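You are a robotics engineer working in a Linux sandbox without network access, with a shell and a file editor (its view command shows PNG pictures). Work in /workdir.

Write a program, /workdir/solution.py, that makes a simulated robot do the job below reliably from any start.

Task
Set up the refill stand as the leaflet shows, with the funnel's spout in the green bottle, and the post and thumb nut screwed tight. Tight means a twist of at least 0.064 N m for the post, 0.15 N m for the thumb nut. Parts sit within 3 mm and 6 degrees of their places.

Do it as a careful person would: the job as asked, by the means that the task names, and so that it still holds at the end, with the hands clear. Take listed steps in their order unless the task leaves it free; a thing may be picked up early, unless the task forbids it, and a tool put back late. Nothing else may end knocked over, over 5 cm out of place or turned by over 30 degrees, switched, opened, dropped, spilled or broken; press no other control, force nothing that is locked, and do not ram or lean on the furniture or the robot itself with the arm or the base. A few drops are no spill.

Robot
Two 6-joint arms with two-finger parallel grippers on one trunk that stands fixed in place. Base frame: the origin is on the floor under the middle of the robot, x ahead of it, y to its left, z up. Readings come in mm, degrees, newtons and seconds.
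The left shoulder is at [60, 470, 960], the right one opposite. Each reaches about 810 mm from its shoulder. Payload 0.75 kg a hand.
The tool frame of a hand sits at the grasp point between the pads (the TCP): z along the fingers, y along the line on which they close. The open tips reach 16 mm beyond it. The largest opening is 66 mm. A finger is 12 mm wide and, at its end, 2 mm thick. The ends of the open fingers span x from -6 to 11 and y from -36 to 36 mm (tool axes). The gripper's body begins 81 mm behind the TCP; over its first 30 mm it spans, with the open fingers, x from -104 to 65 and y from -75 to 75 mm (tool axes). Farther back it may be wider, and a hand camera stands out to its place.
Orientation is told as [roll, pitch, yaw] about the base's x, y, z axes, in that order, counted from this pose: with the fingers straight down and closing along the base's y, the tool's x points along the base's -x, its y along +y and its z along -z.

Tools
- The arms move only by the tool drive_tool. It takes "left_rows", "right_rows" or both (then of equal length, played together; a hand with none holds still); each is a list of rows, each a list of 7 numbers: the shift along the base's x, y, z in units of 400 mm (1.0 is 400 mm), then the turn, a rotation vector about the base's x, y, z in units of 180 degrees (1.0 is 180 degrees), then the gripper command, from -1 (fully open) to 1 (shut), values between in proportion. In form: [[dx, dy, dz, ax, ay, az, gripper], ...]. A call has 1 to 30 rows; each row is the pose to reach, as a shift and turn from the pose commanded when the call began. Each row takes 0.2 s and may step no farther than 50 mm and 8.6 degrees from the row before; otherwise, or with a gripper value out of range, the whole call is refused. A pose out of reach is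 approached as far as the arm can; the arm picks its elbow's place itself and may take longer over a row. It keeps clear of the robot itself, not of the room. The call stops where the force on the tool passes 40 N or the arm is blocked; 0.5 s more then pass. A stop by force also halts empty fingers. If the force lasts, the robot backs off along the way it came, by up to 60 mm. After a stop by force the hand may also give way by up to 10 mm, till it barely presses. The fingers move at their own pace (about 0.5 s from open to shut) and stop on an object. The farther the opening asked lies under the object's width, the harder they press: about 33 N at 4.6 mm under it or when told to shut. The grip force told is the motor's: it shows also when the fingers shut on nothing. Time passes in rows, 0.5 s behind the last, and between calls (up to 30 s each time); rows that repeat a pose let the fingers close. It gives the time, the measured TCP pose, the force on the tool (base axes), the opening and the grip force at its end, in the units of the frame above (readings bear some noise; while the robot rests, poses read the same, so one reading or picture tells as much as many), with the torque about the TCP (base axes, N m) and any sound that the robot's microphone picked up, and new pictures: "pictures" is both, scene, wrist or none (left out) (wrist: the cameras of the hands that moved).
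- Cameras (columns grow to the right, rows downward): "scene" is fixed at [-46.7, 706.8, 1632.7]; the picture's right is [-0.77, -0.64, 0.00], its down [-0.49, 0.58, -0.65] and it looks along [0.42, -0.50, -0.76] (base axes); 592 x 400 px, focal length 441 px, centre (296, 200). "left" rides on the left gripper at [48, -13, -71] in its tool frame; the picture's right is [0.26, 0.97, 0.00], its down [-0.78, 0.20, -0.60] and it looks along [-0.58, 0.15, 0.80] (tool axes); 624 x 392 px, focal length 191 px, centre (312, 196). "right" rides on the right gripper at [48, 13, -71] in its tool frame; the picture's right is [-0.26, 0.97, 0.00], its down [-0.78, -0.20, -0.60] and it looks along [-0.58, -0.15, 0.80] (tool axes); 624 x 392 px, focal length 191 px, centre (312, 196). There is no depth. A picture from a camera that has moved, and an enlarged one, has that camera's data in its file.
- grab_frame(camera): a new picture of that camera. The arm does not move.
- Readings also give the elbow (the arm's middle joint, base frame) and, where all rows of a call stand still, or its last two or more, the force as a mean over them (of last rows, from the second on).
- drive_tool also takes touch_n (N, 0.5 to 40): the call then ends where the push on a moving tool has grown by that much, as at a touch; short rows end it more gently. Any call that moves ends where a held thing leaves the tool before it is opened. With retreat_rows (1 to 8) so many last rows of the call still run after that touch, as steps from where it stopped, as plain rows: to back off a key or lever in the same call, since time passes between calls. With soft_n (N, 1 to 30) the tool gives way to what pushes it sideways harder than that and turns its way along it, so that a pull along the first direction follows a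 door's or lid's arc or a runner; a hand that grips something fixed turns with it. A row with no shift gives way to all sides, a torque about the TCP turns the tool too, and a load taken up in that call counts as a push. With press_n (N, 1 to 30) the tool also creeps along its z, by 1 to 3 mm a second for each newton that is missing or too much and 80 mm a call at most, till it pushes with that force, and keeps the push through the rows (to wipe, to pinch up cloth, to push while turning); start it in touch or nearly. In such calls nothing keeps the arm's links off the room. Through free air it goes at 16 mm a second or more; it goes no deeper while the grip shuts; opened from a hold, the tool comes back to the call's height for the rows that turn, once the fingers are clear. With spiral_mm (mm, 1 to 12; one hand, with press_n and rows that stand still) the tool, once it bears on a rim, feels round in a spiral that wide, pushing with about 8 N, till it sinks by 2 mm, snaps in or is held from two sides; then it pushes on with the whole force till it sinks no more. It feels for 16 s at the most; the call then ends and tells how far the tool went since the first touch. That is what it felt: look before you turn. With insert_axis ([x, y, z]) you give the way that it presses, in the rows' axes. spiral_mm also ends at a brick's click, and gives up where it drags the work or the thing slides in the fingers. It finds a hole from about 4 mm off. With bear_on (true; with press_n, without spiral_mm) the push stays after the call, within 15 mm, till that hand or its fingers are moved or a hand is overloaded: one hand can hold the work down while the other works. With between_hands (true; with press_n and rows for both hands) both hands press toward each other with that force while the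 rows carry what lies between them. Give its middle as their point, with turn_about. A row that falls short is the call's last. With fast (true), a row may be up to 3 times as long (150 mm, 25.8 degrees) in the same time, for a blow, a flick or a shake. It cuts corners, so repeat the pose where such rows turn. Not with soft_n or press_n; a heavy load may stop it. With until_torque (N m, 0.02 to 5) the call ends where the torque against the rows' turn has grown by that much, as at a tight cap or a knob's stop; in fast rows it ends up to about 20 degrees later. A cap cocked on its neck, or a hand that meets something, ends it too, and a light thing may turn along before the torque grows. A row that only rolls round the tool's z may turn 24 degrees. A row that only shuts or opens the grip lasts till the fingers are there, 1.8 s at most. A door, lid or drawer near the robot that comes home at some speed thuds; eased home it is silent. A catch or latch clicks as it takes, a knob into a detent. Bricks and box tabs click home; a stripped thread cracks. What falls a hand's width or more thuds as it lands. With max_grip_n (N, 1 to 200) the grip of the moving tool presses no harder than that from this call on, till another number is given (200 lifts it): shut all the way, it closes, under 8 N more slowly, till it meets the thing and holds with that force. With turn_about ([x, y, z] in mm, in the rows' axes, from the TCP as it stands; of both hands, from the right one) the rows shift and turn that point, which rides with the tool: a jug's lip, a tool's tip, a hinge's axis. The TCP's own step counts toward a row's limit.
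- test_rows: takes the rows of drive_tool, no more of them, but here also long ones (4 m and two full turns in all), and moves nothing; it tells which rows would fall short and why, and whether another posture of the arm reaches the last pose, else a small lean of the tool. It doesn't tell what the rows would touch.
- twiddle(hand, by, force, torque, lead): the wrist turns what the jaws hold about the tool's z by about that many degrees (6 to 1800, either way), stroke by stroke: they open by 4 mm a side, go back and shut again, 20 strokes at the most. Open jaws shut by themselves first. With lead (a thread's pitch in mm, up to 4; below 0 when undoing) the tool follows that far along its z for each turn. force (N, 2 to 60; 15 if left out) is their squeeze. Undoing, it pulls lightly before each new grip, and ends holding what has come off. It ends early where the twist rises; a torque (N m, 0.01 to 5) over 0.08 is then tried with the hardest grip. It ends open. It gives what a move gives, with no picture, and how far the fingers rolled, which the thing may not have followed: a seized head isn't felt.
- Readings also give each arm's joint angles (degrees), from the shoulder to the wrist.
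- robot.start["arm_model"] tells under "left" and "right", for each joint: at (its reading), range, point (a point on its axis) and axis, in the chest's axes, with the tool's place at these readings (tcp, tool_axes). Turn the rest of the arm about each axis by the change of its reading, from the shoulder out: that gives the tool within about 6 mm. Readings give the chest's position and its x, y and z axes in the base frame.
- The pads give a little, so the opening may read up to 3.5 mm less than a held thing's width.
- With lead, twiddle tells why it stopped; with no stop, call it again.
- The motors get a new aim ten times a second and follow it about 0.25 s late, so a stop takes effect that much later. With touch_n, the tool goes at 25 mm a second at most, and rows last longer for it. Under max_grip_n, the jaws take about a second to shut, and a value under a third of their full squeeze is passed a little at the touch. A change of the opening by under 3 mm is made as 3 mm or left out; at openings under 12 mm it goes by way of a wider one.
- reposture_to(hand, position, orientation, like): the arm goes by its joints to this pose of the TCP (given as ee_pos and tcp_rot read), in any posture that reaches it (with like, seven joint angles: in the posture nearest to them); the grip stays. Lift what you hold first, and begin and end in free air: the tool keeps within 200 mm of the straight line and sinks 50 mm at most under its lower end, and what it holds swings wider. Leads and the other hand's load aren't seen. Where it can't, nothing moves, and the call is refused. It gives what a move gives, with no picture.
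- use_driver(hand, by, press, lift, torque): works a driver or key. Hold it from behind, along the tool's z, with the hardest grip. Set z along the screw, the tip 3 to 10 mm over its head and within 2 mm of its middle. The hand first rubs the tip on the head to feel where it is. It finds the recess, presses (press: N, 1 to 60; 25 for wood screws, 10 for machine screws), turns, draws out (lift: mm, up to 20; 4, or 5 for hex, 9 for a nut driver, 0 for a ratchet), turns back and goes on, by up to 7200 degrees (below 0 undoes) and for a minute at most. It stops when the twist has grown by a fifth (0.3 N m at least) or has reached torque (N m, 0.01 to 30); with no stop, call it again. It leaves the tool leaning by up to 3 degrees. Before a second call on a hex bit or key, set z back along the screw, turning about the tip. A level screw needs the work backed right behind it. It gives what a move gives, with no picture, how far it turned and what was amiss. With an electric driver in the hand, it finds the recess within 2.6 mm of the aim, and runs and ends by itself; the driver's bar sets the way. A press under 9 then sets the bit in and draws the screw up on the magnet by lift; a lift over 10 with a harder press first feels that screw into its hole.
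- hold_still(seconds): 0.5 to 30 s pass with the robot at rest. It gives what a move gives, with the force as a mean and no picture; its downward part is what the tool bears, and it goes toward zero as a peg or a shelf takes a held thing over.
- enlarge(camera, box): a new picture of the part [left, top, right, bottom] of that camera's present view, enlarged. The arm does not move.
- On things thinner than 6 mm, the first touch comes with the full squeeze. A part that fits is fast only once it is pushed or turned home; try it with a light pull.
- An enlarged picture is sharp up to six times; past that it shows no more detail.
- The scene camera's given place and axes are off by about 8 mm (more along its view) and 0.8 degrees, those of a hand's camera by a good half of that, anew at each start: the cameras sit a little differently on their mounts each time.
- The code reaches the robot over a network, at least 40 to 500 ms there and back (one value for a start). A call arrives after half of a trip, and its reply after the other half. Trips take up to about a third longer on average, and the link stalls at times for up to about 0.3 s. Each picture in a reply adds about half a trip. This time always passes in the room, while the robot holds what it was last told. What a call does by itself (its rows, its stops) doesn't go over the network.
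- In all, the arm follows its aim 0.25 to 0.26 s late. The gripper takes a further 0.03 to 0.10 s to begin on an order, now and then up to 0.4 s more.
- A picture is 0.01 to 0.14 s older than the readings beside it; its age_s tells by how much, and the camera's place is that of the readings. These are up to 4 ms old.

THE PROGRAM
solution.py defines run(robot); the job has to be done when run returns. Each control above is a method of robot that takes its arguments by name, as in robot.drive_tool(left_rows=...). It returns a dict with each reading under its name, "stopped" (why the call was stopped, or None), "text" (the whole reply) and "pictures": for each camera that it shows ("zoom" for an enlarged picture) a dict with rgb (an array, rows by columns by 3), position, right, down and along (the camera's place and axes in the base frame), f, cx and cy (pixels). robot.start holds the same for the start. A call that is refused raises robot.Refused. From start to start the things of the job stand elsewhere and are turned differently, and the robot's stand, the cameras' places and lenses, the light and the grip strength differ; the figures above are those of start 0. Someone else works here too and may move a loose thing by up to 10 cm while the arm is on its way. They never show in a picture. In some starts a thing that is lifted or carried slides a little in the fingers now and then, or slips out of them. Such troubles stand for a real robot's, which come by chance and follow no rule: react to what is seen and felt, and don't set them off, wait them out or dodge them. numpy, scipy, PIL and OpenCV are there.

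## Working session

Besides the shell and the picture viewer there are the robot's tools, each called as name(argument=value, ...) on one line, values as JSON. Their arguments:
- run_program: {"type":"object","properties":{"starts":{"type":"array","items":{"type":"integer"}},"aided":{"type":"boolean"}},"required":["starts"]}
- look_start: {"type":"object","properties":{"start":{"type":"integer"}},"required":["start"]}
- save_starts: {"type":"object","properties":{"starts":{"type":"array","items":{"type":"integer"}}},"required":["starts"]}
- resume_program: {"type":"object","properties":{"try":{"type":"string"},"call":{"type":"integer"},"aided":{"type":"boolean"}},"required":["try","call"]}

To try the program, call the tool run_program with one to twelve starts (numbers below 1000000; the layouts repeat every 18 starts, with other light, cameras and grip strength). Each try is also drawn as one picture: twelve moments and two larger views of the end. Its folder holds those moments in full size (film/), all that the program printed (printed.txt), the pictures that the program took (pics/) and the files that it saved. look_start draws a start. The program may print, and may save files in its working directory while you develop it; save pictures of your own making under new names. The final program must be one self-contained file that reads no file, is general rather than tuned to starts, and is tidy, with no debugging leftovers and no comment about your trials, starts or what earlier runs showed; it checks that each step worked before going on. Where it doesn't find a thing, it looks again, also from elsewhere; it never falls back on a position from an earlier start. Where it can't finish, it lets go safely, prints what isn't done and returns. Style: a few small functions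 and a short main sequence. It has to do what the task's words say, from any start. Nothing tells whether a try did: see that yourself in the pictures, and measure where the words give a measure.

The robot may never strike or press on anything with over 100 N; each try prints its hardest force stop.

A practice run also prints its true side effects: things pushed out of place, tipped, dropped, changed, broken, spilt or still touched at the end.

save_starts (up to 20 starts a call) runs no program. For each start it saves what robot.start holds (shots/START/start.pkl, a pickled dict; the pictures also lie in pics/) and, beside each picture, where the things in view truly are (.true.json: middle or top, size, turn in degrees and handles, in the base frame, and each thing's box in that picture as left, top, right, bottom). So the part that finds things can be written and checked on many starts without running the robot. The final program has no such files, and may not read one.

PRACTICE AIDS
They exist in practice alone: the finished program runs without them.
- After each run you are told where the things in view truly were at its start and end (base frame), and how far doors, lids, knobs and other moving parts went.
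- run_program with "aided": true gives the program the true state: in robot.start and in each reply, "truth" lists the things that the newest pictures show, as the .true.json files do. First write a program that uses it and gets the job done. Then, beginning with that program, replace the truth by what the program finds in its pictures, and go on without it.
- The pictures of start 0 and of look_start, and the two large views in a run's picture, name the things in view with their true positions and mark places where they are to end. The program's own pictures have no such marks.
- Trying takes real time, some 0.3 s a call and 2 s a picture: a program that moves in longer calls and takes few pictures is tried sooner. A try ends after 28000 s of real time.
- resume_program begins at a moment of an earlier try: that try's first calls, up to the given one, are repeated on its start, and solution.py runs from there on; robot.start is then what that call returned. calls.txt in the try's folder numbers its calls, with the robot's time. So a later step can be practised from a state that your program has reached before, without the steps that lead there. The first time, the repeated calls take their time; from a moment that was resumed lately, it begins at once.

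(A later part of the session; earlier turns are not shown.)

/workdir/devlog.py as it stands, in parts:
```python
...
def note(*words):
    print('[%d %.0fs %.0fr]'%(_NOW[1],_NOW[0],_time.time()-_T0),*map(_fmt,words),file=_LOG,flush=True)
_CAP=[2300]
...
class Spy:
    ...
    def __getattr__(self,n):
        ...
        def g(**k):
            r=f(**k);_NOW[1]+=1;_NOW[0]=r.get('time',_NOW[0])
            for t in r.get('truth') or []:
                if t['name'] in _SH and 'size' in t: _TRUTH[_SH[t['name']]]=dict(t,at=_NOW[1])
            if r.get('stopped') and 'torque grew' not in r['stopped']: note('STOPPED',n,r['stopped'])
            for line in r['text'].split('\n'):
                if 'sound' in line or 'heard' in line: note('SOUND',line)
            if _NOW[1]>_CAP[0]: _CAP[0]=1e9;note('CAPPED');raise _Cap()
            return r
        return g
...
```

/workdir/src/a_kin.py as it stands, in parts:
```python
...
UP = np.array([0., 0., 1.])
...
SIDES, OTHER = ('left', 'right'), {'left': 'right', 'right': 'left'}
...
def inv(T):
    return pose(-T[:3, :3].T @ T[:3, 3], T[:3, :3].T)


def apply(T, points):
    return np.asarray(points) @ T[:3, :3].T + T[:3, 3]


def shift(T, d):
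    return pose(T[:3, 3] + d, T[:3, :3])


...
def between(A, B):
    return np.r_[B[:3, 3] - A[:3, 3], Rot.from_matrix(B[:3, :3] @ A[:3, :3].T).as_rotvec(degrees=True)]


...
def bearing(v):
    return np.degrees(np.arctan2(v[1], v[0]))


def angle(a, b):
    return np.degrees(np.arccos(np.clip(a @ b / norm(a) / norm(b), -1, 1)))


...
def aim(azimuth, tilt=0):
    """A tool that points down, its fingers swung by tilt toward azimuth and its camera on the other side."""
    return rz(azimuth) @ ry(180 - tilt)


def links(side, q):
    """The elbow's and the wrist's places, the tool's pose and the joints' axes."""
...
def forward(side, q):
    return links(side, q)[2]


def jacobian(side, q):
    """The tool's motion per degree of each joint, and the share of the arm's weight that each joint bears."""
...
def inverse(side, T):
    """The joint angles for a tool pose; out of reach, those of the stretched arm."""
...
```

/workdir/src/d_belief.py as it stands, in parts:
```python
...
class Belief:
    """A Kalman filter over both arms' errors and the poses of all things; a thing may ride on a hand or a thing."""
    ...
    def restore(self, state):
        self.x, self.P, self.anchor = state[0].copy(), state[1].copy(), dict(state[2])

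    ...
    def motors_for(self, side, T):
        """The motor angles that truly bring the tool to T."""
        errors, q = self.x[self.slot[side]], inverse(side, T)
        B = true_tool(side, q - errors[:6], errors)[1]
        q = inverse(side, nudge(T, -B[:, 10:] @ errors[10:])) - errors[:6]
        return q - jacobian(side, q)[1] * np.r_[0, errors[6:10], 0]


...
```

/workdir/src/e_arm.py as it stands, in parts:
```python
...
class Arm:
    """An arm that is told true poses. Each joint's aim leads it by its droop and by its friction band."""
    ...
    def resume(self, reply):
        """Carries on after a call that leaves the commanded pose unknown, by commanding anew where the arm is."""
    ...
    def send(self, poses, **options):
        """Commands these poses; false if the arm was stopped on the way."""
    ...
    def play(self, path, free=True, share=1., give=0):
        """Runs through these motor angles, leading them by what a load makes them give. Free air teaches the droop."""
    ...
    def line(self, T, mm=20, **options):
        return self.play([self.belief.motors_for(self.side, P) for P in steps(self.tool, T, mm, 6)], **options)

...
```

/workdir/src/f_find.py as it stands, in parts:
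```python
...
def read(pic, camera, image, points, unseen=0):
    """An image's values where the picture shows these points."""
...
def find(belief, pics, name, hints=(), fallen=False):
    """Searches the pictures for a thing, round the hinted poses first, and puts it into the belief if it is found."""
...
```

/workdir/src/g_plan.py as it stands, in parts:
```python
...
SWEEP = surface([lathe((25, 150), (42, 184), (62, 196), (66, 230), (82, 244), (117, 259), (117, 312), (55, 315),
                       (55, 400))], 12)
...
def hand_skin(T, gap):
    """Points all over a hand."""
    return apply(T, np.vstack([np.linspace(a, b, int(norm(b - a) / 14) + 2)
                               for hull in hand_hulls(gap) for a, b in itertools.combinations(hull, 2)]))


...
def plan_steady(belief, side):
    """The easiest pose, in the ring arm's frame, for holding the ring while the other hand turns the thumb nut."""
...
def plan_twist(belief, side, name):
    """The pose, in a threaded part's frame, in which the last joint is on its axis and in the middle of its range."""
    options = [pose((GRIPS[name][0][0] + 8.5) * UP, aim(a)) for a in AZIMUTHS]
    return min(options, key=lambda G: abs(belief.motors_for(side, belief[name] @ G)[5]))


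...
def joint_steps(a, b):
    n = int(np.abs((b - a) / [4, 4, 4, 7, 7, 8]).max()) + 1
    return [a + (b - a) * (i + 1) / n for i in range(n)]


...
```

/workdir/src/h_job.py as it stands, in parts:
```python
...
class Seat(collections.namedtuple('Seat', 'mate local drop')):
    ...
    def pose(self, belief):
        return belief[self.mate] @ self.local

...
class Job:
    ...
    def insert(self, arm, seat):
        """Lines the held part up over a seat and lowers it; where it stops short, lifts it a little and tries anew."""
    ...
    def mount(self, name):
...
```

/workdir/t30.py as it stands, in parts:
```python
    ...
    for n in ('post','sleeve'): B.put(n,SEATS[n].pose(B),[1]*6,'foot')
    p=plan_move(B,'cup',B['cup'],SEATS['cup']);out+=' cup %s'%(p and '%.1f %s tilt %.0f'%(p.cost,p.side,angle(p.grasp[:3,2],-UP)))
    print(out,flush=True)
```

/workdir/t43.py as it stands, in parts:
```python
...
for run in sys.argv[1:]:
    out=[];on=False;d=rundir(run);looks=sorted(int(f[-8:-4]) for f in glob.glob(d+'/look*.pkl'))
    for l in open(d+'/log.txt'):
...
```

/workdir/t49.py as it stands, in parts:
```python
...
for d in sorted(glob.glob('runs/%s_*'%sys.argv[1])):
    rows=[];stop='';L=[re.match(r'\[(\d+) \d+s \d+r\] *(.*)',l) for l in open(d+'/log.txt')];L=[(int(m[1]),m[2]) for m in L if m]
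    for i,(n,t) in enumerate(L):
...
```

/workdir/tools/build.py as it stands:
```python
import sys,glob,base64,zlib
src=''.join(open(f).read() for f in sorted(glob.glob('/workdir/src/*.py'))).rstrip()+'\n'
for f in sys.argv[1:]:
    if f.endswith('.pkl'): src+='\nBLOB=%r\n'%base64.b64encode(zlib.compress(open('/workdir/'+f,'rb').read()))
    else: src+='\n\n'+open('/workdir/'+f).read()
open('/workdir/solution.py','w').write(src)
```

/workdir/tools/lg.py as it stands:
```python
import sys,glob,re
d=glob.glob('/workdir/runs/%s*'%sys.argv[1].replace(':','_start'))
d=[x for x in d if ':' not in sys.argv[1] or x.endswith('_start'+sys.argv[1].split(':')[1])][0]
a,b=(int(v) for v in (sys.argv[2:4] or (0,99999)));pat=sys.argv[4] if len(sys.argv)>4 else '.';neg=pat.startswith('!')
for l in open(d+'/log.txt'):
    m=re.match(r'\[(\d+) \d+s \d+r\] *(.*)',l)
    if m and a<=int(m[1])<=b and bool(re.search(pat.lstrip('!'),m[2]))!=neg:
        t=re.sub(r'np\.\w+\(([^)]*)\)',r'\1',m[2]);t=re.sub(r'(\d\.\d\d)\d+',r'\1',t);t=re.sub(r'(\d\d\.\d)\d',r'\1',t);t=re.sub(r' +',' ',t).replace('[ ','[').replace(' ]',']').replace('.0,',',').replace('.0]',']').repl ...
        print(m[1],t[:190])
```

```bash
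cd /workdir; python3 tools/lg.py 031:57 1318 1410 '!xx' | cut -c1-220 | head -60; sed -n '1328,1336p;1376,1392p' runs/031_start57/calls.txt | cut -c1-220
```

```text
1319 look right {postB:.79 foot:.82 cup:.77 post:.75 sleeve:.84 ringarm:.82 thumbnut:.81 bottle:.73}
1319 sits thumb nut [-0.36 0.36 1.98] 0.80 165.1
1319 thumb nut err [3.45 4.63 1.28] tilt 0.9/0 yaw -31.1/-63.0 [346, -109, 928] @ 1319
1319 foot err [3.05 5.55 -0.55] tilt 0.1/0 yaw 163.8/164.0 [298, -96, 765] @ 1319
1320 CHECKPOINT mount thumb nut 1320
1320 STEP screw thumb nut
1324 look right {funnelB:.79 postB:.83 foot:.84 cup:.75 strainer:.56 post:.78 sleeve:.81 ringarm:.78 thumbnut:.83 bottle:.68}
1328 look right {funnelB:.85 postB:.82 foot:.81 cup:.78 strainer:.56 post:.76 sleeve:.82 ringarm:.79 thumbnut:.84 bottle:.65}
1329 steady 4.50
1332 STOPPED drive_tool stopped in row 17 (left hand): the force on the tool passed its limit at 41 N (the readings are from after the stop) (hand on the other arm); the commanded pose is now the
1332 REFUSED it found no way there; nothing moved
1332 TROUBLE the left arm was stopped None
1333 CHECKPOINT trouble 1333
1349 review thumb nut {funnelB:.78 postB:.77 foot:.19 cup:.28 strainer:.54 funnel:.71 lid:.66 sleeve:.39 ringarm:.27 thumbnut:.22}
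1349 hint foot 0.27 1.00
1349 find foot [0.55 0.5 0.47 0.46] 0.79
1349 review thumb nut {funnelB:.78 postB:.78 cup:.79 strainer:.51 funnel:.71 lid:.65 sleeve:.85 ringarm:.80 thumbnut:.64 bottle:.72 foot:.81}
1349 hint thumb nut 0.64 1.00
1349 hint thumb nut 0.65 1.00
1349 hint thumb nut 0.63 1.00
1349 find thumb nut [0.38 0.36 0.35 0.33] 0.65
1349 thumb nut err [2.94 4.4 0.92] tilt 1.2/0 yaw -177.8/-47.0 [362, -120, 928] @ 1349
1349 STEP position foot
1349 awkward 0.00
1349 foot err [2.95 6.23 -0.62] tilt 0.6/0 yaw -177.8/-178.0 [312, -122, 765] @ 1349
1350 CHECKPOINT position foot 1350
1350 STEP screw thumb nut
1355 look right {funnelB:.77 postB:.76 cup:.78 strainer:.60 lid:.65 post:.79 sleeve:.81 ringarm:.74 thumbnut:.82 bottle:.60 foot:.84}
1361 look right {funnelB:.78 postB:.82 cup:.73 strainer:.60 lid:.67 sleeve:.81 ringarm:.77 thumbnut:.83 bottle:.60 foot:.84}
1362 steady 6.00
1367 look left {postB:.69 funnel:.51 sleeve:.76 ringarm:.56 thumbnut:.68 bottle:.69 foot:.84}
1367 again ring arm 0.69
1371 look left {funnel:.63 sleeve:.79 ringarm:.69 thumbnut:.73 bottle:.69}
1379 look left {funnel:.73 sleeve:.79 ringarm:.68 thumbnut:.80 bottle:.71}
1379 ring miss 2.89
1385 look right {funnelB:.76 postB:.82 strainer:.75 funnel:.75 lid:.75 sleeve:.82 ringarm:.76 thumbnut:.81 foot:.85}
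1389 regrip 6.14 [-0.05 0.04 8.31]
1389 TROUBLE the thumb nut is not gripped thumb nut
1390 CHECKPOINT trouble 1390
1408 review thumb nut {funnelB:.75 postB:.78 cup:.78 strainer:.64 funnel:.70 lid:.72 sleeve:.84 ringarm:.78 thumbnut:.67 bottle:.63 foot:.82}
1408 review thumb nut {funnelB:.75 postB:.78 cup:.78 strainer:.64 funnel:.70 lid:.74 sleeve:.84 ringarm:.78 thumbnut:.66 bottle:.63 foot:.82}
1408 hint thumb nut 0.68 1.00
1408 hint thumb nut 0.68 1.00
1408 hint thumb nut 0.68 1.00
1408 find thumb nut [] 0.68
1408 thumb nut err [2.58 4.84 0.85] tilt 0.5/0 yaw -178.4/-47.0 [362, -120, 928] @ 1408
1408 STEP screw thumb nut
1328 1917.0 s enlarge
1329 1918.8 s drive_tool
1330 1920.2 s drive_tool
1331 1927.7 s drive_tool
1332 1931.6 s drive_tool
1333 1932.9 s hold_still
1334 1934.0 s hold_still
1335 1935.2 s hold_still
1336 1937.1 s drive_tool
1376 2018.7 s drive_tool
1377 2019.8 s hold_still
1378 2020.0 s grab_frame
1379 2020.3 s enlarge
1380 2021.7 s drive_tool
1381 2022.8 s drive_tool
1382 2023.8 s drive_tool
1383 2025.0 s hold_still
1384 2025.1 s grab_frame
1385 2025.4 s enlarge
1386 2027.1 s drive_tool
1387 2028.1 s drive_tool
1388 2029.2 s drive_tool
1389 2030.3 s drive_tool
1390 2031.4 s hold_still
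1391 2032.6 s hold_still
1392 2033.8 s hold_still
```

```bash
cd /workdir; export OMP_NUM_THREADS=1; cat > t54.py <<'E'
from dev import *
def st(n):
    s=pickle.load(open('runs/031_start57/state%04d.pkl'%n,'rb'));B=Belief();B.__dict__.update(s['belief']);return B,s
def seg(a,b): return np.linspace(a,b,20)
def report(B,tag):
    out={}
    for side in SIDES:
        q=B.motors[side];e,w,T,_=links(side,q);T=B[side]
        out[side]=(hand_skin(T,50),seg(e,w),T)
        print(tag,side,'q',q,'tool',T[:3,3],'z',T[:3,2],'x',T[:3,0],'wrist',w,'elbow',e)
    for a,b,n in ((0,0,'hand-hand'),(0,1,'Lhand-Rfore'),(1,0,'Lfore-Rhand'),(1,1,'fore-fore')):
        d,i=cKDTree(out['right'][b]).query(out['left'][a]);k=d.argmin()
        print('   ',n,'%.0f'%d[k],'at',out['left'][a][k],apply(inv(out['left'][2]),out['left'][a][k]),apply(inv(out['right'][2]),out['right'][b][i[k]]))
for n in (1333,1390,1455,1520):
    B,s=st(n);report(B,n)
    for side in SIDES: print('   droop',side,s['arms'][side]['droop'],between(B[side],s['arms'][side]['sent']))
E
python3 t54.py; ls runs/031_start57/film; ls runs/031_start75/state*
```

```text
1333 left q [-76.31  47.68  41.99  45.87  93.08  85.64] tool [332.4  -27.18 982.09] z [ 0.71  0.23 -0.67] x [0.66 0.11 0.74] wrist [ 193.01  -75.94 1119.67] elbow [ 122.    215.53 1117.94]
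1333 right q [52.06 21.21 84.    0.14 72.5  -3.27] tool [ 348.97 -105.04  940.05] z [ 0.01  0.01 -1.  ] x [-0.52 -0.86 -0.01] wrist [ 338.84 -112.29 1139.44] elbow [ 160.86 -340.61 1218.13]
    hand-hand 1 at [318.39 -95.03 997.69] [ -5.17  61.   -36.  ] [  7.25  30.2  -58.  ]
    Lhand-Rfore 71 at [ 318.61  -65.83 1089.09] [ 66.  26. -90.] [   8.72    4.81 -199.53]
    Lfore-Rhand 109 at [ 193.01  -75.94 1119.67] [   4.49    2.75 -201.76] [  34.   76. -101.]
    fore-fore 142 at [ 193.01  -75.94 1119.67] [   4.49    2.75 -201.76] [  53.93   10.24 -212.58]
   droop left [0. 0. 0. 0. 0. 0.] [-2.6  -5.22 -1.39 -5.99  0.47  4.78]
   droop right [-0.07 -0.7  -0.93 -0.13  0.32  0.06] [-2.32 -0.54  3.19  1.49 -1.35 -3.77]
1390 left q [ -86.73   56.4    60.1    82.07   70.53 -119.52] tool [ 279.27 -116.53  891.29] z [ 0.95 -0.21 -0.23] x [-0.22  0.07 -0.97] wrist [ 91.49 -80.42 942.56] elbow [  76.15  187.63 1076.4 ]
1390 right q [  44.21    8.8   109.28   21.48   35.3  -172.91] tool [ 365.94 -114.33  933.08] z [ 0.17  0.47 -0.87] x [0.86 0.35 0.36] wrist [ 324.81 -212.36 1106.15] elbow [ 135.09 -396.94 1247.35]
    hand-hand 63 at [ 202.51 -127.15  986.93] [-76.67 -25.   -93.  ] [-115.  -25.  -93.]
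    Lhand-Rfore 163 at [ 211.04 -129.99 1024.19] [-115.  -25.  -93.] [  -7.78    0.39 -202.95]
    Lfore-Rhand 181 at [ 91.49 -80.42 942.56] [  -5.36   -4.97 -197.84] [-115.  -25.  -93.]
    fore-fore 314 at [ 91.49 -80.42 942.56] [  -5.36   -4.97 -197.84] [  -7.78    0.39 -202.95]
   droop left [ 0.09  0.07  0.71  0.74 -1.35 -1.71] [ 2.56 -2.81 -1.67 -8.09  3.62  2.19]
   droop right [ 5.79  0.07 -3.44  0.38 -0.3   3.79] [-31.15  35.6   27.25  -0.14  -0.09   0.21]
1455 left q [ -86.66   55.43   61.44   81.95   69.29 -119.72] tool [ 278.2  -116.81  892.1 ] z [ 0.94 -0.23 -0.25] x [-0.23  0.08 -0.97] wrist [ 91.98 -77.49 945.58] elbow [  76.38  189.66 1081.18]
1455 right q [  62.36   25.49   81.37  -29.75   79.64 -127.01] tool [ 364.68 -113.34  947.1 ] z [ 0.39 -0.32 -0.86] x [0.89 0.38 0.26] wrist [ 278.02  -53.66 1118.12] elbow [ 144.83 -308.   1205.16]
    hand-hand 2 at [ 212.31  -88.15 1029.11] [-115.    15.  -102.4] [-102.22  -25.   -140.  ]
    Lhand-Rfore 108 at [ 223.55  -80.57 1027.  ] [-115.   25.  -93.] [ -19.32   12.35 -203.05]
    Lfore-Rhand 135 at [ 91.98 -77.49 945.58] [  -4.97   -5.15 -197.57] [-115.   -25.  -116.5]
    fore-fore 239 at [ 87.05   6.87 988.4 ] [ -38.64   76.49 -231.88] [  -9.18    0.5  -200.59]
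   droop left [-0.05 -0.2   0.    1.22 -1.12 -1.91] [ 1.84 -6.45  6.67 -9.12  3.02  2.06]
   droop right [ 5.68 -5.48 -4.91 -3.21  9.16  7.45] [-41.36  13.59  56.22   5.76  -0.79  -2.7 ]
1520 left q [ -84.51   47.14   79.05   94.79   55.22 -128.46] tool [ 278.36 -113.75  887.6 ] z [ 0.86 -0.44 -0.26] x [-0.21  0.16 -0.96] wrist [108.05 -30.23 943.25] elbow [  84.9   210.78 1120.4 ]
1520 right q [  62.51   25.03   82.39  -30.31   78.88 -127.16] tool [ 363.99 -114.75  946.93] z [ 0.4  -0.31 -0.86] x [0.88 0.39 0.27] wrist [ 275.64  -55.61 1116.82] elbow [ 143.5  -309.53 1206.62]
    hand-hand 5 at [ 222.57  -91.02 1022.67] [-115.    0.  -93.] [ -89.44  -25.   -129.56]
    Lhand-Rfore 103 at [ 234.34  -68.99 1023.83] [-115.   25.  -93.] [  -8.92    0.18 -200.22]
    Lfore-Rhand 139 at [108.05 -30.23 943.25] [  -4.71   -4.03 -197.58] [-115.    -25.   -128.25]
    fore-fore 233 at [103.18  20.51 980.55] [ -31.46   40.1  -234.  ] [  -8.92    0.18 -200.22]
   droop left [ 0.12  0.84 -0.3   2.14 -0.86 -2.5 ] [ 2.   -5.49 -8.03 -7.33  4.48  2.32]
   droop right [ 5.74 -4.98 -5.79 -2.92  9.16  7.21] [-41.07  15.32  55.89   5.56  -0.3   -2.77]
00_0s.png
01_52s.png
02_141s.png
03_217s.png
04_334s.png
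05_520s.png
06_834s.png
07_1027s.png
08_1266s.png
09_1583s.png
10_1983s.png
11_2429s.png
runs/031_start75/state0051.pkl
runs/031_start75/state0052.pkl
runs/031_start75/state0130.pkl
runs/031_start75/state0274.pkl
runs/031_start75/state0354.pkl
runs/031_start75/state0394.pkl
runs/031_start75/state0445.pkl
runs/031_start75/state0497.pkl
runs/031_start75/state0557.pkl
runs/031_start75/state0741.pkl
runs/031_start75/state0797.pkl
runs/031_start75/state0840.pkl
runs/031_start75/state0883.pkl
runs/031_start75/state0894.pkl
```

```bash
cd /workdir; export OMP_NUM_THREADS=1; cat > t55.py <<'E'
from dev import *
import re
for d in sorted(glob.glob('runs/02[47]_*')+glob.glob('runs/03*')):
    L=open(d+'/log.txt').read()
    m=re.findall(r'CHECKPOINT mount thumb nut (\d+)',L)
    if not m: continue
    s=pickle.load(open(d+'/state%04d.pkl'%int(m[0]),'rb'));B=Belief();B.__dict__.update(s['belief'])
    try: G=plan_steady(B,'left')
    except Trouble: print(d,'none');continue
    T=B['ring arm']@G;sk=hand_skin(T,50);sw=apply(B['post'],SWEEP)
    dist,i=cKDTree(sw).query(sk);k=dist.argmin()
    body=sk[apply(inv(T),sk)[:,2]<-60]
    after=L[L.index('CHECKPOINT mount thumb nut'):]
    miss=[float(x) for x in re.findall(r'regrip ([\d.]+)',after)][:10]
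    print(d[5:],'yaw %.0f'%bearing(B['foot'][:,0]),B['foot'][:2,3].round(),'tilt %.0f'%angle(T[:3,2],-UP),'housing',('up' if T[2,0]<0 else 'down'),'az %.0f'%bearing(G[:,2]),'d %.0f body %.0f'%(dist[k],cKDTree(sw).query(body)[0].min()),'q',B.motors_for('left',T).round(),'miss max %.1f'%max(miss or [0]))
E
python3 t55.py
```

```text
024_start40 yaw 45 [456. -81.] tilt 56 housing down az -150 d 27 body 27 q [-41.  48.  64. -64.  46. -91.] miss max 1.8
024_start42 yaw 87 [369. -54.] tilt 76 housing up az 180 d 31 body 31 q [ -44.   39.   98. -109.   54.  140.] miss max 1.0
024_start44 yaw 132 [ 357. -119.] tilt 77 housing up az -165 d 29 body 29 q [ -76.   43.   88.  116.   44. -138.] miss max 1.4
024_start45 yaw 47 [377.  -4.] tilt 57 housing down az 180 d 30 body 30 q [-36.  55.  52. -55.  88. -73.] miss max 0.0
024_start46 yaw 46 [332.  -9.] tilt 77 housing up az -165 d 29 body 29 q [-36.  44.  86. -86.  75. 130.] miss max 1.5
024_start47 yaw 152 [ 395. -103.] tilt 76 housing up az 180 d 30 body 30 q [ -74.   45.   85.  109.   47. -131.] miss max 0.9
024_start50 yaw 177 [ 379. -135.] tilt 56 housing down az 165 d 28 body 28 q [-77.  52.  56.  61.  51.  95.] miss max 1.9
024_start51 yaw 42 [354. -13.] tilt 56 housing down az 180 d 30 body 30 q [-38.  53.  55. -55.  88. -71.] miss max 1.3
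024_start53 yaw 48 [404. -15.] tilt 56 housing down az -165 d 28 body 28 q [-36.  47.  66. -58.  69. -77.] miss max 0.0
027_start36 yaw 48 [420. -39.] tilt 66 housing down az -135 d 36 body 36 q [-40.  40.  88. -93.  45. -60.] miss max 2.9
027_start37 yaw 139 [ 431. -120.] tilt 77 housing up az 180 d 32 body 32 q [ -63.   44.   86.  134.   34. -152.] miss max 1.2
027_start38 yaw 160 [365. -98.] tilt 77 housing up az 180 d 32 body 32 q [ -81.   47.   80.   99.   56. -122.] miss max 1.6
027_start40 yaw 49 [451. -71.] tilt 56 housing down az -150 d 26 body 26 q [-38.  55.  52. -60.  60. -91.] miss max 2.0
027_start41 yaw 96 [ 327. -170.] tilt 77 housing up az 180 d 32 body 32 q [ -59.   44.   87. -137.   34.  148.] miss max 0.9
027_start42 yaw 91 [368. -51.] tilt 76 housing up az 180 d 31 body 31 q [ -45.   37.  103. -115.   52.  144.] miss max 1.6
027_start45 yaw 48 [359. -39.] tilt 56 housing down az 180 d 29 body 29 q [-40.  53.  54. -55.  82. -75.] miss max 1.5
027_start50 yaw 171 [ 356. -119.] tilt 77 housing up az 165 d 29 body 29 q [ -82.   53.   69.   93.   58. -116.] miss max 1.8
027_start52 yaw 55 [337. -45.] tilt 76 housing up az 180 d 31 body 31 q [-37.  52.  71. -84.  82. 121.] miss max 1.6
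027_start53 yaw 55 [399. -53.] tilt 56 housing down az -165 d 29 body 29 q [-40.  49.  63. -59.  62. -84.] miss max 1.1
027_start67 yaw 144 [ 414. -118.] tilt 77 housing up az 180 d 32 body 32 q [ -70.   44.   86.  124.   38. -138.] miss max 1.6
030_start54 yaw 45 [437. -73.] tilt 76 housing up az -135 d 12 body 12 q [-40.  50.  73. -97.  53. 121.] miss max 0.9
030_start55 yaw 134 [ 408. -106.] tilt 76 housing up az -165 d 29 body 29 q [ -69.   43.   87.  114.   43. -139.] miss max 2.1
030_start56 yaw 167 [345. -51.] tilt 77 housing up az 180 d 34 body 34 q [ -84.   43.   89.   96.   64. -126.] miss max 2.4
030_start58 yaw 47 [440. -62.] tilt 56 housing down az -150 d 26 body 26 q [-38.  52.  58. -61.  59. -87.] miss max 1.5
030_start59 yaw 96 [ 329. -167.] tilt 76 housing up az 180 d 32 body 32 q [ -59.   44.   86. -135.   33.  146.] miss max 0.6
030_start60 yaw 91 [367. -52.] tilt 77 housing up az 180 d 32 body 32 q [ -45.   37.  102. -115.   53.  144.] miss max 0.9
030_start61 yaw 55 [458. -71.] tilt 56 housing down az -150 d 27 body 27 q [-40.  51.  58. -59.  53. -87.] miss max 1.3
030_start62 yaw 130 [ 357. -126.] tilt 77 housing up az -165 d 29 body 29 q [ -76.   42.   89.  118.   43. -139.] miss max 1.4
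030_start64 yaw 44 [360. -69.] tilt 56 housing down az -165 d 30 body 30 q [-41.  50.  60. -63.  68. -75.] miss max 0.7
030_start65 yaw 151 [ 394. -105.] tilt 76 housing up az 180 d 31 body 31 q [ -73.   44.   86.  111.   47. -132.] miss max 2.3
030_start68 yaw 174 [356. -80.] tilt 78 housing up az 180 d 33 body 33 q [ -83.   52.   70.   88.   70. -119.] miss max 1.2
031_start57 yaw 164 [301. -90.] tilt 56 housing down az -165 d 28 body 28 q [-86.  51.  58.  57.  75.  69.] miss max 7.1
031_start63 yaw 48 [384.  -3.] tilt 56 housing down az 180 d 29 body 29 q [-36.  53.  54. -54.  86. -72.] miss max 2.3
031_start66 yaw 175 [ 382. -117.] tilt 76 housing up az 165 d 29 body 29 q [ -76.   52.   69.   90.   56. -114.] miss max 2.0
031_start69 yaw 43 [373.  -8.] tilt 76 housing up az -165 d 28 body 28 q [-34.  51.  71. -78.  81. 120.] miss max 1.0
031_start70 yaw 51 [356. -59.] tilt 56 housing down az 180 d 29 body 29 q [-39.  55.  52. -62.  81. -76.] miss max 1.7
031_start75 yaw 166 [297. -89.] tilt 56 housing down az 165 d 28 body 28 q [-82.  36.  86.  70.  46.  71.] miss max 2.4
031_start81 yaw 47 [389.  -4.] tilt 56 housing down az 180 d 30 body 30 q [-35.  53.  55. -54.  85. -71.] miss max 2.1
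031_start83 yaw 146 [ 396. -112.] tilt 77 housing up az 180 d 32 body 32 q [ -72.   44.   88.  117.   44. -136.] miss max 1.0
031_start85 yaw 63 [ 405. -113.] tilt 56 housing down az -165 d 29 body 29 q [-44.  52.  58. -61.  53. -89.] miss max 1.7
031_start86 yaw 180 [326. -67.] tilt 77 housing up az 180 d 32 body 32 q [ -87.   53.   67.   82.   78. -118.] miss max 2.0
031_start88 yaw 38 [377. -75.] tilt 57 housing down az -150 d 26 body 26 q [-40.  50.  62. -67.  64. -82.] miss max 1.3
031_start89 yaw 50 [414. -25.] tilt 56 housing down az -165 d 28 body 28 q [-37.  49.  63. -59.  67. -80.] miss max 1.4
```

```bash
cd /workdir; export OMP_NUM_THREADS=1; cat > t56.py <<'E'
from dev import *
import re
# actual motor-frame clearance at the looks during nut screwing
for d in sorted(glob.glob('runs/027_*')+glob.glob('runs/03*')):
    L=open(d+'/log.txt').read()
    m=re.findall(r'\[(\d+) [^\]]*\] regrip ([\d.]+)',L[L.find('STEP screw thumb nut'):]) if 'STEP screw thumb nut' in L else []
    if not m: continue
    looks=sorted(int(f[-8:-4]) for f in glob.glob(d+'/look*.pkl'))
    out=[]
    for c,miss in m[:(4 if '57' in d else 1)]+m[2:3]:
        n=max(l for l in looks if l<=int(c));D=pickle.load(open(d+'/look%04d.pkl'%n,'rb'))
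        ql,qr=D['motors']['left'],D['motors']['right'];B=Belief();B.restore(D['after']);B.motors=D['motors']
        Tl=forward('left',ql);tilt=angle(B['right'][:3,2],-UP)
        qr0=B.motors_for('right',B['thumb nut']@plan_twist(B,'right','thumb nut'))
        sl=hand_skin(Tl,46);tree=cKDTree(sl);best=(999,)
        for r in range(-150,151,15):
            Tr=forward('right',np.r_[qr0[:5],r]);sr=hand_skin(Tr,42);dd,i=tree.query(sr);k=dd.argmin()
            best=min(best,(dd[k],r,tuple(apply(inv(Tl),sl[i[k]]).round()),tuple(apply(inv(Tr),sr[k]).round())))
        out.append('miss %s tilt %.1f q6 %.0f motor-clear %.0f at roll %d'%(miss,tilt,qr[5],best[0],best[1]))
    print(d[5:],'up' if B['left'][2,0]<0 else 'down',' | '.join(out))
E
python3 t56.py
```

```text
027_start36 down miss 0.27 tilt 0.8 q6 -150 motor-clear 31 at roll -135 | miss 0.59 tilt 0.5 q6 -150 motor-clear 31 at roll 135
027_start37 up miss 1.01 tilt 0.9 q6 -150 motor-clear 20 at roll -105 | miss 0.50 tilt 0.6 q6 -150 motor-clear 20 at roll -90
027_start38 up miss 1.19 tilt 1.0 q6 -150 motor-clear 47 at roll -105 | miss 1.63 tilt 1.6 q6 -150 motor-clear 47 at roll -105
027_start40 down miss 0.51 tilt 0.5 q6 -150 motor-clear 28 at roll -135 | miss 0.82 tilt 1.1 q6 -150 motor-clear 27 at roll 135
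027_start41 up miss 0.44 tilt 0.5 q6 -150 motor-clear 29 at roll -45 | miss 0.50 tilt 1.0 q6 -150 motor-clear 30 at roll -45
027_start42 up miss 1.63 tilt 0.9 q6 -150 motor-clear 22 at roll -45 | miss 0.51 tilt 1.3 q6 -150 motor-clear 22 at roll -45
027_start45 down miss 1.51 tilt 0.3 q6 -150 motor-clear 35 at roll -105 | miss 0.59 tilt 0.3 q6 -149 motor-clear 35 at roll -105
027_start50 up miss 1.36 tilt 1.1 q6 -150 motor-clear 31 at roll -105 | miss 0.58 tilt 1.6 q6 -150 motor-clear 30 at roll -105
027_start52 up miss 0.79 tilt 0.8 q6 -150 motor-clear 56 at roll 15 | miss 1.60 tilt 1.8 q6 -150 motor-clear 56 at roll 15
027_start53 down miss 0.43 tilt 1.7 q6 -150 motor-clear 24 at roll 135 | miss 0.09 tilt 2.1 q6 -150 motor-clear 23 at roll 135
027_start67 up miss 0.56 tilt 1.2 q6 -150 motor-clear 26 at roll -90 | miss 0.59 tilt 2.2 q6 -150 motor-clear 26 at roll -90
030_start54 up miss 0.59 tilt 0.4 q6 -150 motor-clear 4 at roll -15 | miss 0.59 tilt 1.0 q6 -150 motor-clear 7 at roll -15
030_start55 up miss 1.61 tilt 1.1 q6 -150 motor-clear 18 at roll -90 | miss 2.15 tilt 1.0 q6 -150 motor-clear 17 at roll -90
030_start56 up miss 1.33 tilt 1.0 q6 -150 motor-clear 46 at roll -105 | miss 0.60 tilt 1.4 q6 -150 motor-clear 48 at roll -105
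030_start58 down miss 1.28 tilt 1.3 q6 -150 motor-clear 31 at roll 90 | miss 0.83 tilt 1.4 q6 -150 motor-clear 30 at roll 90
030_start59 up miss 0.53 tilt 0.6 q6 -150 motor-clear 26 at roll -60 | miss 0.58 tilt 0.4 q6 -150 motor-clear 28 at roll -60
030_start60 up miss 0.44 tilt 1.2 q6 -150 motor-clear 24 at roll -45 | miss 0.64 tilt 1.4 q6 -150 motor-clear 25 at roll -45
030_start61 down miss 0.81 tilt 0.7 q6 -150 motor-clear 18 at roll -135 | miss 0.35 tilt 1.1 q6 -150 motor-clear 18 at roll -135
030_start62 up miss 1.04 tilt 0.4 q6 -150 motor-clear 32 at roll -90 | miss 0.50 tilt 0.4 q6 -150 motor-clear 31 at roll -90
030_start64 down miss 0.55 tilt 1.4 q6 -150 motor-clear 37 at roll -15 | miss 0.26 tilt 0.7 q6 -150 motor-clear 35 at roll -15
030_start65 up miss 0.28 tilt 0.9 q6 -150 motor-clear 29 at roll -120 | miss 0.42 tilt 1.1 q6 -150 motor-clear 31 at roll -120
030_start68 up miss 1.11 tilt 1.2 q6 -150 motor-clear 33 at roll -135 | miss 0.56 tilt 1.4 q6 -150 motor-clear 34 at roll -135
031_start57 up miss 6.14 tilt 6.5 q6 -156 motor-clear 21 at roll -135 | miss 5.47 tilt 6.3 q6 -153 motor-clear 21 at roll -135 | miss 5.31 tilt 6.6 q6 -153 motor-clear 16 at roll -120 | miss 7.06 tilt 6.1 q6 -153 motor-clear 17 at roll -135 | miss 5.31 tilt 6.6 q6 -153 motor-clear 16 at roll -120
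031_start63 down miss 0.29 tilt 0.5 q6 -150 motor-clear 35 at roll -105 | miss 0.49 tilt 2.4 q6 -150 motor-clear 33 at roll -150
031_start66 up miss 0.54 tilt 0.6 q6 -150 motor-clear 7 at roll -120 | miss 0.47 tilt 0.8 q6 -150 motor-clear 5 at roll -120
031_start69 up miss 0.73 tilt 0.4 q6 -150 motor-clear 25 at roll -15 | miss 0.43 tilt 0.5 q6 -150 motor-clear 23 at roll -15
031_start70 down miss 1.08 tilt 0.3 q6 -150 motor-clear 43 at roll 15 | miss 0.46 tilt 0.3 q6 -150 motor-clear 40 at roll 15
031_start75 down miss 2.37 tilt 0.5 q6 -150 motor-clear 31 at roll -15 | miss 0.60 tilt 1.0 q6 -150 motor-clear 32 at roll -15
031_start81 down miss 0.57 tilt 0.7 q6 -150 motor-clear 35 at roll -105 | miss 2.08 tilt 1.8 q6 -150 motor-clear 36 at roll -105
031_start83 up miss 1.04 tilt 1.2 q6 -150 motor-clear 34 at roll -90 | miss 0.54 tilt 1.2 q6 -150 motor-clear 33 at roll -90
031_start85 down miss 0.65 tilt 0.3 q6 -150 motor-clear 32 at roll 120 | miss 1.34 tilt 1.0 q6 -150 motor-clear 30 at roll -30
031_start86 up miss 1.68 tilt 0.9 q6 -150 motor-clear 33 at roll -135 | miss 0.83 tilt 1.4 q6 -150 motor-clear 33 at roll -135
031_start88 down miss 0.35 tilt 0.9 q6 -150 motor-clear 38 at roll -15 | miss 1.03 tilt 1.8 q6 -150 motor-clear 34 at roll -15
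031_start89 down miss 0.31 tilt 1.1 q6 -150 motor-clear 27 at roll 90 | miss 0.97 tilt 1.5 q6 -150 motor-clear 27 at roll 90
```

```bash
cd /workdir; grep -h STOPPED runs/02[47]_*/log.txt runs/03*/log.txt | sed 's/^\[[^]]*\] //; s/[0-9]\+/N/g' | sort | uniq -c | sort -rn | cut -c1-400; grep -h REFUSED runs/02[47]_*/log.txt runs/03*/log.txt | sed 's/^\[[^]]*\] //; s/[0-9]\+/N/g' | sort | uniq -c; python3 - <<'E'
import pickle,sys
sys.path.insert(0,'.')
from dev import *
for n in (1320,1333,1350,1390):
    s=pickle.load(open('runs/031_start57/state%04d.pkl'%n,'rb'))
    for side in SIDES:
        a=s['arms'][side];print(n,side,'droop',a['droop'],'sent-meas',between(forward(side,a['q']),a['sent']))
E
```

```text
     57 STOPPED drive_tool stopped in row N (right hand): the arm was blocked (hand on something outside); the commanded pose is now the measured one
     16 STOPPED drive_tool stopped in row N (left hand): the arm was blocked (hand on something outside); the commanded pose is now the measured one
     13 STOPPED drive_tool stopped in row N (right hand): the held thing left the tool; the commanded pose is now the measured one
      6 STOPPED drive_tool stopped in row N (left hand): the held thing left the tool; the commanded pose is now the measured one
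      3 STOPPED drive_tool stopped in row N (right hand): the force on the tool passed its limit at N N (the readings are from after the stop); the commanded pose is now the measured one
      2 STOPPED drive_tool stopped in row N (left hand): the force on the tool passed its limit at N N (the readings are from after the stop); the commanded pose is now the measured one
      1 STOPPED reposture_to stopped (right hand): the arm was blocked (hand on something outside); the commanded pose is now the measured one
      1 STOPPED drive_tool stopped in row N (right hand): the arm was blocked; the commanded pose is now the measured one
      1 STOPPED drive_tool stopped in row N (left hand): the force on the tool passed its limit at N N (the readings are from after the stop) (hand on the other arm); the commanded pose is now the measured one
      1 STOPPED drive_tool stopped in row N (left hand): the arm was blocked; the commanded pose is now the measured one
      1 REFUSED it found no way there; nothing moved
1320 left droop [12.67  2.26 -2.27 -4.18  3.42 12.08] sent-meas [-8.36 25.34  1.09 -1.42  6.74  1.4 ]
1320 right droop [ 0.   -1.26 -0.33 -0.03 -0.41 -0.29] sent-meas [ 1.63  2.02 18.42  2.24 -1.58  0.19]
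1333 left droop [0. 0. 0. 0. 0. 0.] sent-meas [0. 0. 0. 0. 0. 0.]
1333 right droop [-0.07 -0.7  -0.93 -0.13  0.32  0.06] sent-meas [ 3.25  0.12  3.44  0.18 -0.56 -0.19]
1350 left droop [ 0.58 -0.38  2.97 -0.9  -2.97  0.86] sent-meas [ -0.78  -1.5  -14.41  -1.21  -0.62  -0.12]
1350 right droop [ 5.07  1.05 -6.17  3.74  3.75  3.47] sent-meas [-27.71  40.7   19.1    3.58   1.13   1.33]
1390 left droop [ 0.09  0.07  0.71  0.74 -1.35 -1.71] sent-meas [ 1.33 -1.65  0.03 -1.16  0.16 -0.98]
1390 right droop [ 5.79  0.07 -3.44  0.38 -0.3   3.79] sent-meas [-27.41  38.27  25.74  -1.51  -0.95   3.8 ]
```

```bash
cd /workdir; export OMP_NUM_THREADS=1; cat > t57.py <<'E'
from dev import *
R=[];tags=[]
for d in sorted(glob.glob('runs/027_*')+glob.glob('runs/03*')):
    for f in sorted(glob.glob(d+'/state*.pkl')):
        s=pickle.load(open(f,'rb'))
        for side in SIDES:
            a=s['arms'][side];R.append(np.r_[a['droop'],jacobian(side,a['q'])[1]]);tags.append((d[5:],f[-8:-4],side))
R=np.array(R);D=R[:,:6]
print(np.percentile(D,[0.5,2,10,50,90,98,99.5],axis=0))
last=None
for t,r in zip(tags,R):
    if (np.abs(r[:6]-[0,-.8,-.7,0,0,0])>[1.2,2,2,1.5,1.5,1.5]).any():
        if last!=(t[0],t[2]): print(t,r[:6])
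        last=(t[0],t[2])
E
python3 t57.py; grep -l "short" runs/03*/printed.txt; head -c 1500 runs/031_start57/calls.txt | head -5
```

```text
[[-0.97 -3.97 -5.08 -1.61 -2.38 -1.93]
 [-0.73 -2.13 -2.28 -0.72 -1.3  -1.16]
 [-0.32 -1.6  -0.92 -0.29 -0.41 -0.44]
 [ 0.01 -0.58 -0.48  0.    0.01 -0.  ]
 [ 0.43  0.24 -0.01  0.28  0.38  0.47]
 [ 1.04  0.57  1.    0.75  1.25  1.23]
 [ 5.66  1.07  2.08  2.22  5.58  3.75]]
('027_start37', '1232', 'left') [-0.16 -1.49 -1.02  1.09 -0.3  -1.71]
('027_start38', '0774', 'left') [ 1.69  0.9  -1.12 -0.18 -0.12  1.53]
('027_start40', '0789', 'left') [ 1.05  1.85 -3.27 -0.91  2.14  1.54]
('027_start41', '0767', 'left') [-0.91  0.33  0.32  0.51 -0.98 -1.72]
('027_start42', '0949', 'right') [ 6.69 -0.35 -0.87  2.57 -0.89  1.99]
('027_start43', '0700', 'right') [-0.15  0.36 -3.34  0.15  1.25  0.06]
('027_start45', '1217', 'left') [-0.22 -2.05  1.78 -0.05 -2.44 -0.61]
('030_start56', '0709', 'left') [ 1.5   0.99 -1.19  0.01  0.33  1.83]
('031_start57', '1030', 'left') [ 0.55 -0.97  0.07 -0.98  6.75  0.4 ]
('031_start57', '1350', 'right') [ 5.07  1.05 -6.17  3.74  3.75  3.47]
('031_start57', '1390', 'left') [ 0.09  0.07  0.71  0.74 -1.35 -1.71]
('031_start57', '1390', 'right') [ 5.79  0.07 -3.44  0.38 -0.3   3.79]
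('031_start57', '1455', 'left') [-0.05 -0.2   0.    1.22 -1.12 -1.91]
('031_start57', '1455', 'right') [ 5.68 -5.48 -4.91 -3.21  9.16  7.45]
('031_start57', '1520', 'left') [ 0.12  0.84 -0.3   2.14 -0.86 -2.5 ]
('031_start57', '1520', 'right') [ 5.74 -4.98 -5.79 -2.92  9.16  7.21]
('031_start57', '1527', 'left') [ 0.23  0.31 -0.36  2.1  -0.61 -2.17]
('031_start57', '1527', 'right') [ 4.06 -3.58 -8.29  1.65  8.22 -1.11]
('031_start57', '1591', 'left') [ 0.11  0.2   0.28  1.58 -1.25 -1.82]
('031_start57', '1591', 'right') [ 5.66 -5.41 -4.97 -3.11  8.62  7.26]
('031_start57', '1598', 'left') [ 0.06 -0.19 -0.01  1.12 -1.03 -1.71]
('031_start57', '1598', 'right') [ 4.05 -3.74 -7.77  1.74  8.03 -1.13]
('031_start63', '0613', 'left') [ 0.12 -2.76  1.81  0.12 -1.34  0.13]
('031_start75', '0497', 'left') [ 1.31 -0.78 -0.07 -0.19  0.5   1.1 ]
('031_start81', '0806', 'left') [-0.3  -2.    1.63  0.6  -1.85 -0.66]
('031_start85', '1042', 'left') [-0.48 -2.81  1.91  0.34 -1.66 -0.95]
('031_start88', '0772', 'left') [ 0.27 -0.26  1.    0.25 -1.67  0.35]
('031_start89', '1019', 'left') [ 0.29 -2.1   1.96 -0.18 -1.87 -0.72]
1 0.9 s reposture_to
2 1.7 s reposture_to
3 4.8 s drive_tool
4 8.3 s drive_tool
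5 9.4 s hold_still
```

```bash
cd /workdir; cat > exp.py <<'E'
def experiment(J):
    L,R=J.arms['left'],J.arms['right']
    def head(a): return ' | '.join(l for l in a.reply['text'].split('\n') if not l.startswith(('left_','right_','chest','time')))[:400]
    def lead(a): return between(forward(a.side,a.q),a.sent)
    def wiggle(a,tag):
        S=a.sent;a.send([shift(S,[0,0,25]),shift(S,[0,0,50]),shift(S,[0,0,50])]);a.send([shift(S,[0,0,25]),S,S]);note(tag,lead(a))
    for a,y in ((L,250),(R,-250)):
        a.play(joint_steps(a.q,inverse(a.side,pose([480,y,1060],aim(0,30)))))
    wiggle(L,'L before');wiggle(L,'L before')
    for _ in range(3):
        ok=R.send([shift(R.sent,[0,0,10*k]) for k in range(1,5)],touch_n=0.5);note('stop?',ok,head(R))
    wiggle(L,'L after');wiggle(L,'L after')
    wiggle(R,'R before')
    S=R.sent;R.send([shift(S,[40*k,0,0]) for k in range(1,10)]);note('far',lead(R),head(R))
    R.send([shift(S,[40*k,0,0]) for k in range(8,-1,-1)]);note('back',lead(R),head(R));wiggle(R,'R after')
    R.resume(R.reply)
    for a,y in ((L,140),(R,-140)):
        a.play(joint_steps(a.q,inverse(a.side,pose([350,y,1060],aim(0,0)))))
    wiggle(L,'L before');wiggle(R,'R before')
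    S=L.sent
    for k in range(1,9):
        ok=L.send([shift(S,[0,-20*k,0])]*2);note('near',k,ok,lead(L),head(L))
    L.send([shift(S,[0,-20*k,0]) for k in range(7,-1,-1)]);note('back',lead(L),head(L));wiggle(L,'L after');wiggle(R,'R after')
E
python3 tools/build.py devlog.py runs/031_start57/state0051.pkl exp.py
```

```text
(no output)
```

resume_program(try="031_start57", call=51)

```text
start 57: the program ran to its end; ended at 165 s after 42 calls; force stops 0; side effects: none; picture: runs/032_start57/film.png
truly, at the start (base frame, mm): stand foot middle [296.0, -90.0, 765.0], turned 168.0 degrees; spacer sleeve middle [363.0, -364.0, 815.0], turned -84.0 degrees; ring arm middle [285.0, -246.0, 771.0], turned 82.0 degrees; bottle cup middle [247.0, 281.0, 767.0], turned -167.0 degrees; refill bottle middle [326.0, 208.0, 802.0], turned -74.0 degrees; funnel middle [362.0, 78.0, 798.0], turned -116.0 degrees; strainer middle [267.0, 83.0, 766.0], turned 137.0 degrees; funnel lid middle [241.0, 194.0, 770.0], turned 82.0 degrees; post middle [352.0, -265.0, 839.0], turned -84.0 degrees; thumb nut middle [272.0, -406.0, 763.0], turned 124.0 degrees; funnel board middle [280.0, 171.0, 781.0], turned -84.0 degrees; post board middle [292.0, -317.0, 775.0], turned -84.0 degrees; crumpled wet wipe middle [544.0, -226.0, 762.0], its own corners [[478.0, -187.0, 778.0], [510.0, -263.0, 753.0], [580.0, -280.0, 770.0], [569.0, -183.0, 753.0]], 54% lying open; fresh wet wipe middle [589.0, -341.0, 760.0], its own corners [[514.0, -323.0, 760.0], [514.0, -360.0, 760.0], [664.0, -360.0, 760.0], [664.0, -322.0, 760.0]], 65% lying open; pack of wet wipes middle [590.0, -342.0, 759.0]; plastic basket middle [623.0, -294.0, 788.0], turned -90.0 degrees
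truly, at the end (base frame, mm): stand foot middle [296.0, -90.0, 765.0], turned 168.0 degrees; spacer sleeve middle [363.0, -364.0, 815.0], turned -84.0 degrees; ring arm middle [285.0, -246.0, 771.0], turned 82.0 degrees; bottle cup middle [247.0, 281.0, 767.0], turned -167.0 degrees; refill bottle middle [326.0, 208.0, 802.0], turned -74.0 degrees; funnel middle [362.0, 78.0, 798.0], turned -116.0 degrees; strainer middle [267.0, 83.0, 766.0], turned 137.0 degrees; funnel lid middle [241.0, 194.0, 770.0], turned 82.0 degrees; post middle [352.0, -265.0, 839.0], turned -84.0 degrees; thumb nut middle [272.0, -406.0, 763.0], turned 124.0 degrees; funnel board middle [280.0, 171.0, 781.0], turned -84.0 degrees; refill stand leaflet middle [583.0, 141.0, 883.0], turned -85.0 degrees; post board middle [292.0, -317.0, 775.0], turned -84.0 degrees; crumpled wet wipe middle [544.0, -226.0, 762.0], its own corners [[478.0, -187.0, 778.0], [510.0, -263.0, 753.0], [580.0, -280.0, 770.0], [569.0, -183.0, 753.0]], 54% lying open; plastic basket middle [623.0, -294.0, 788.0], turned -90.0 degrees; fresh wet wipe middle [589.0, -341.0, 760.0], its own corners [[514.0, -323.0, 760.0], [514.0, -360.0, 760.0], [664.0, -360.0, 760.0], [664.0, -322.0, 760.0]], 65% lying open
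truly, parts that move: night lotion flip lid turns from 0 (shut) to 150 (open) degrees: -0 at the start, -0 to -0 on the way, -0 at the end; hand lotion flip lid turns from 0 (shut) to 150 (open) degrees: -0 at the start, -0 to -0 on the way, -0 at the end
```

```bash
cd /workdir; d=$(ls -d runs/032*); cut -c1-520 $d/log.txt
```

```text
[55 115s 63r] L before [ 0.18  1.82  4.41 -0.25 -0.7   0.25]
[57 117s 64r] L before [ 0.68  1.02  6.91 -0.34 -0.9   0.3 ]
[58 118s 65r] STOPPED drive_tool stopped in row 1 (right hand): the force on the tool changed by as much as was asked; the commanded pose now lies on the row's line, as far along as the tool got
[59 119s 66r] stop? False 
[60 120s 66r] STOPPED drive_tool stopped in row 1 (right hand): the force on the tool changed by as much as was asked; the commanded pose now lies on the row's line, as far along as the tool got
[61 121s 67r] stop? False 
[62 122s 67r] STOPPED drive_tool stopped in row 1 (right hand): the force on the tool changed by as much as was asked; the commanded pose now lies on the row's line, as far along as the tool got
[63 123s 68r] stop? False 
[65 126s 69r] L after [-0.02  1.32  4.91 -0.34 -0.9   0.1 ]
[67 128s 71r] L after [ 0.18  2.02  5.91 -0.34 -0.8   0.3 ]
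[69 131s 72r] R before [-0.45 -1.41 10.19  0.65 -1.03 -0.12]
[70 133s 74r] far [188.65  -0.81  13.99   0.65  -1.33   0.08] right hand out of reach, approached as far as the arm can: row 5 (row 5: the arm is stretched; short by 28.0 mm and 0.0 degrees) | right joints allow a turn about the tool's z of: [150.0, -190.0]
[71 136s 75r] back [184.85  -0.91   7.99   0.65  -0.73  -0.12] right joints allow a turn about the tool's z of: [110.0, -240.0]
[73 138s 77r] R after [187.45  -0.51   5.79   0.82  -0.63   0.18]
[78 147s 82r] L before [-1.54  2.41 12.17 -1.46 -1.02  0.14]
[80 149s 84r] R before [-1.79 -2.57 15.38  1.45 -1.09 -0.11]
[81 150s 84r] near 1 True [ 0.06 -0.59  6.07 -0.56 -0.32  0.04] left joints allow a turn about the tool's z of: [220.0, -120.0]
[82 151s 85r] near 2 True [ 0.26 -0.39  6.27 -0.56 -0.32  0.14] left joints allow a turn about the tool's z of: [220.0, -120.0]
[83 152s 86r] near 3 True [-0.14  0.11  5.87 -0.56 -0.32  0.14] left joints allow a turn about the tool's z of: [220.0, -120.0]
[84 153s 86r] near 4 True [ 0.36  1.01  6.47 -0.66 -0.42  0.24] left joints allow a turn about the tool's z of: [230.0, -120.0]
[85 154s 87r] near 5 True [ 1.06  0.81  5.37 -0.56 -0.32  0.24] left joints allow a turn about the tool's z of: [230.0, -120.0]
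[86 155s 88r] near 6 True [ -0.64 -11.99   4.87  -0.36  -0.22   0.04] left hand out of reach, approached as far as the arm can: row 1 (row 1: the arm is stretched; short by 13.0 mm and 0.0 degrees) | left joints allow a turn about the tool's z of: [230.0, -110.0]
[87 156s 88r] near 7 True [ -0.54 -32.19   4.97  -0.46  -0.22   0.04] left hand out of reach, approached as far as the arm can: row 1 (row 1: the arm is stretched; short by 20.0 mm and 0.0 degrees) | left joints allow a turn about the tool's z of: [230.0, -110.0]
[88 157s 89r] near 8 True [ -0.02 -51.62   4.99  -0.46  -0.22   0.04] left hand out of reach, approached as far as the arm can: row 1 (row 1: the arm is stretched; short by 20.0 mm and 0.0 degrees) | left joints allow a turn about the tool's z of: [230.0, -110.0]
[89 159s 90r] back [  0.96 -50.59  10.27  -1.16  -0.92  -0.16] left joints allow a turn about the tool's z of: [210.0, -130.0]
[91 162s 92r] L after [  0.66 -50.49   8.97  -1.16  -1.02  -0.06]
[93 164s 93r] R after [-1.69 -2.77 16.18  1.45 -1.19 -0.11]
```

```bash
cd /workdir; python3 - <<'E'
s=open('devlog.py').read()
s=s.replace("""                if 'sound' in line or 'heard' in line: note('SOUND',line)
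""","""                if 'sound' in line or 'heard' in line: note('SOUND',line)
                elif line and not line.startswith(('left_','right_','chest','time','stopped')) and 'joints allow' not in line and n in('drive_tool','reposture_to'): note('TEXT',n,line[:200])
""")
open('devlog.py','w').write(s)
E
cat > exp.py <<'E'
def experiment(J):
    _play=Arm.play
    def play(self,path,**k):
        q0=self.q;r=_play(self,path,**k)
        note('play',len(path),'want',path[-1]-q0,'got',self.q-q0,'droop',self.droop,'F',self.reply[self.side+'_force']);return r
    Arm.play=play;_CAP[0]=_NOW[1]+42
    try: J.mount('bottle')
    except _Cap: note('q',J.arms['left'].q,J.arms['left'].reply['left_joint angles'],J.arms['left'].tool)
E
python3 tools/build.py devlog.py runs/031_start57/state0355.pkl exp.py
```

```text
(no output)
```

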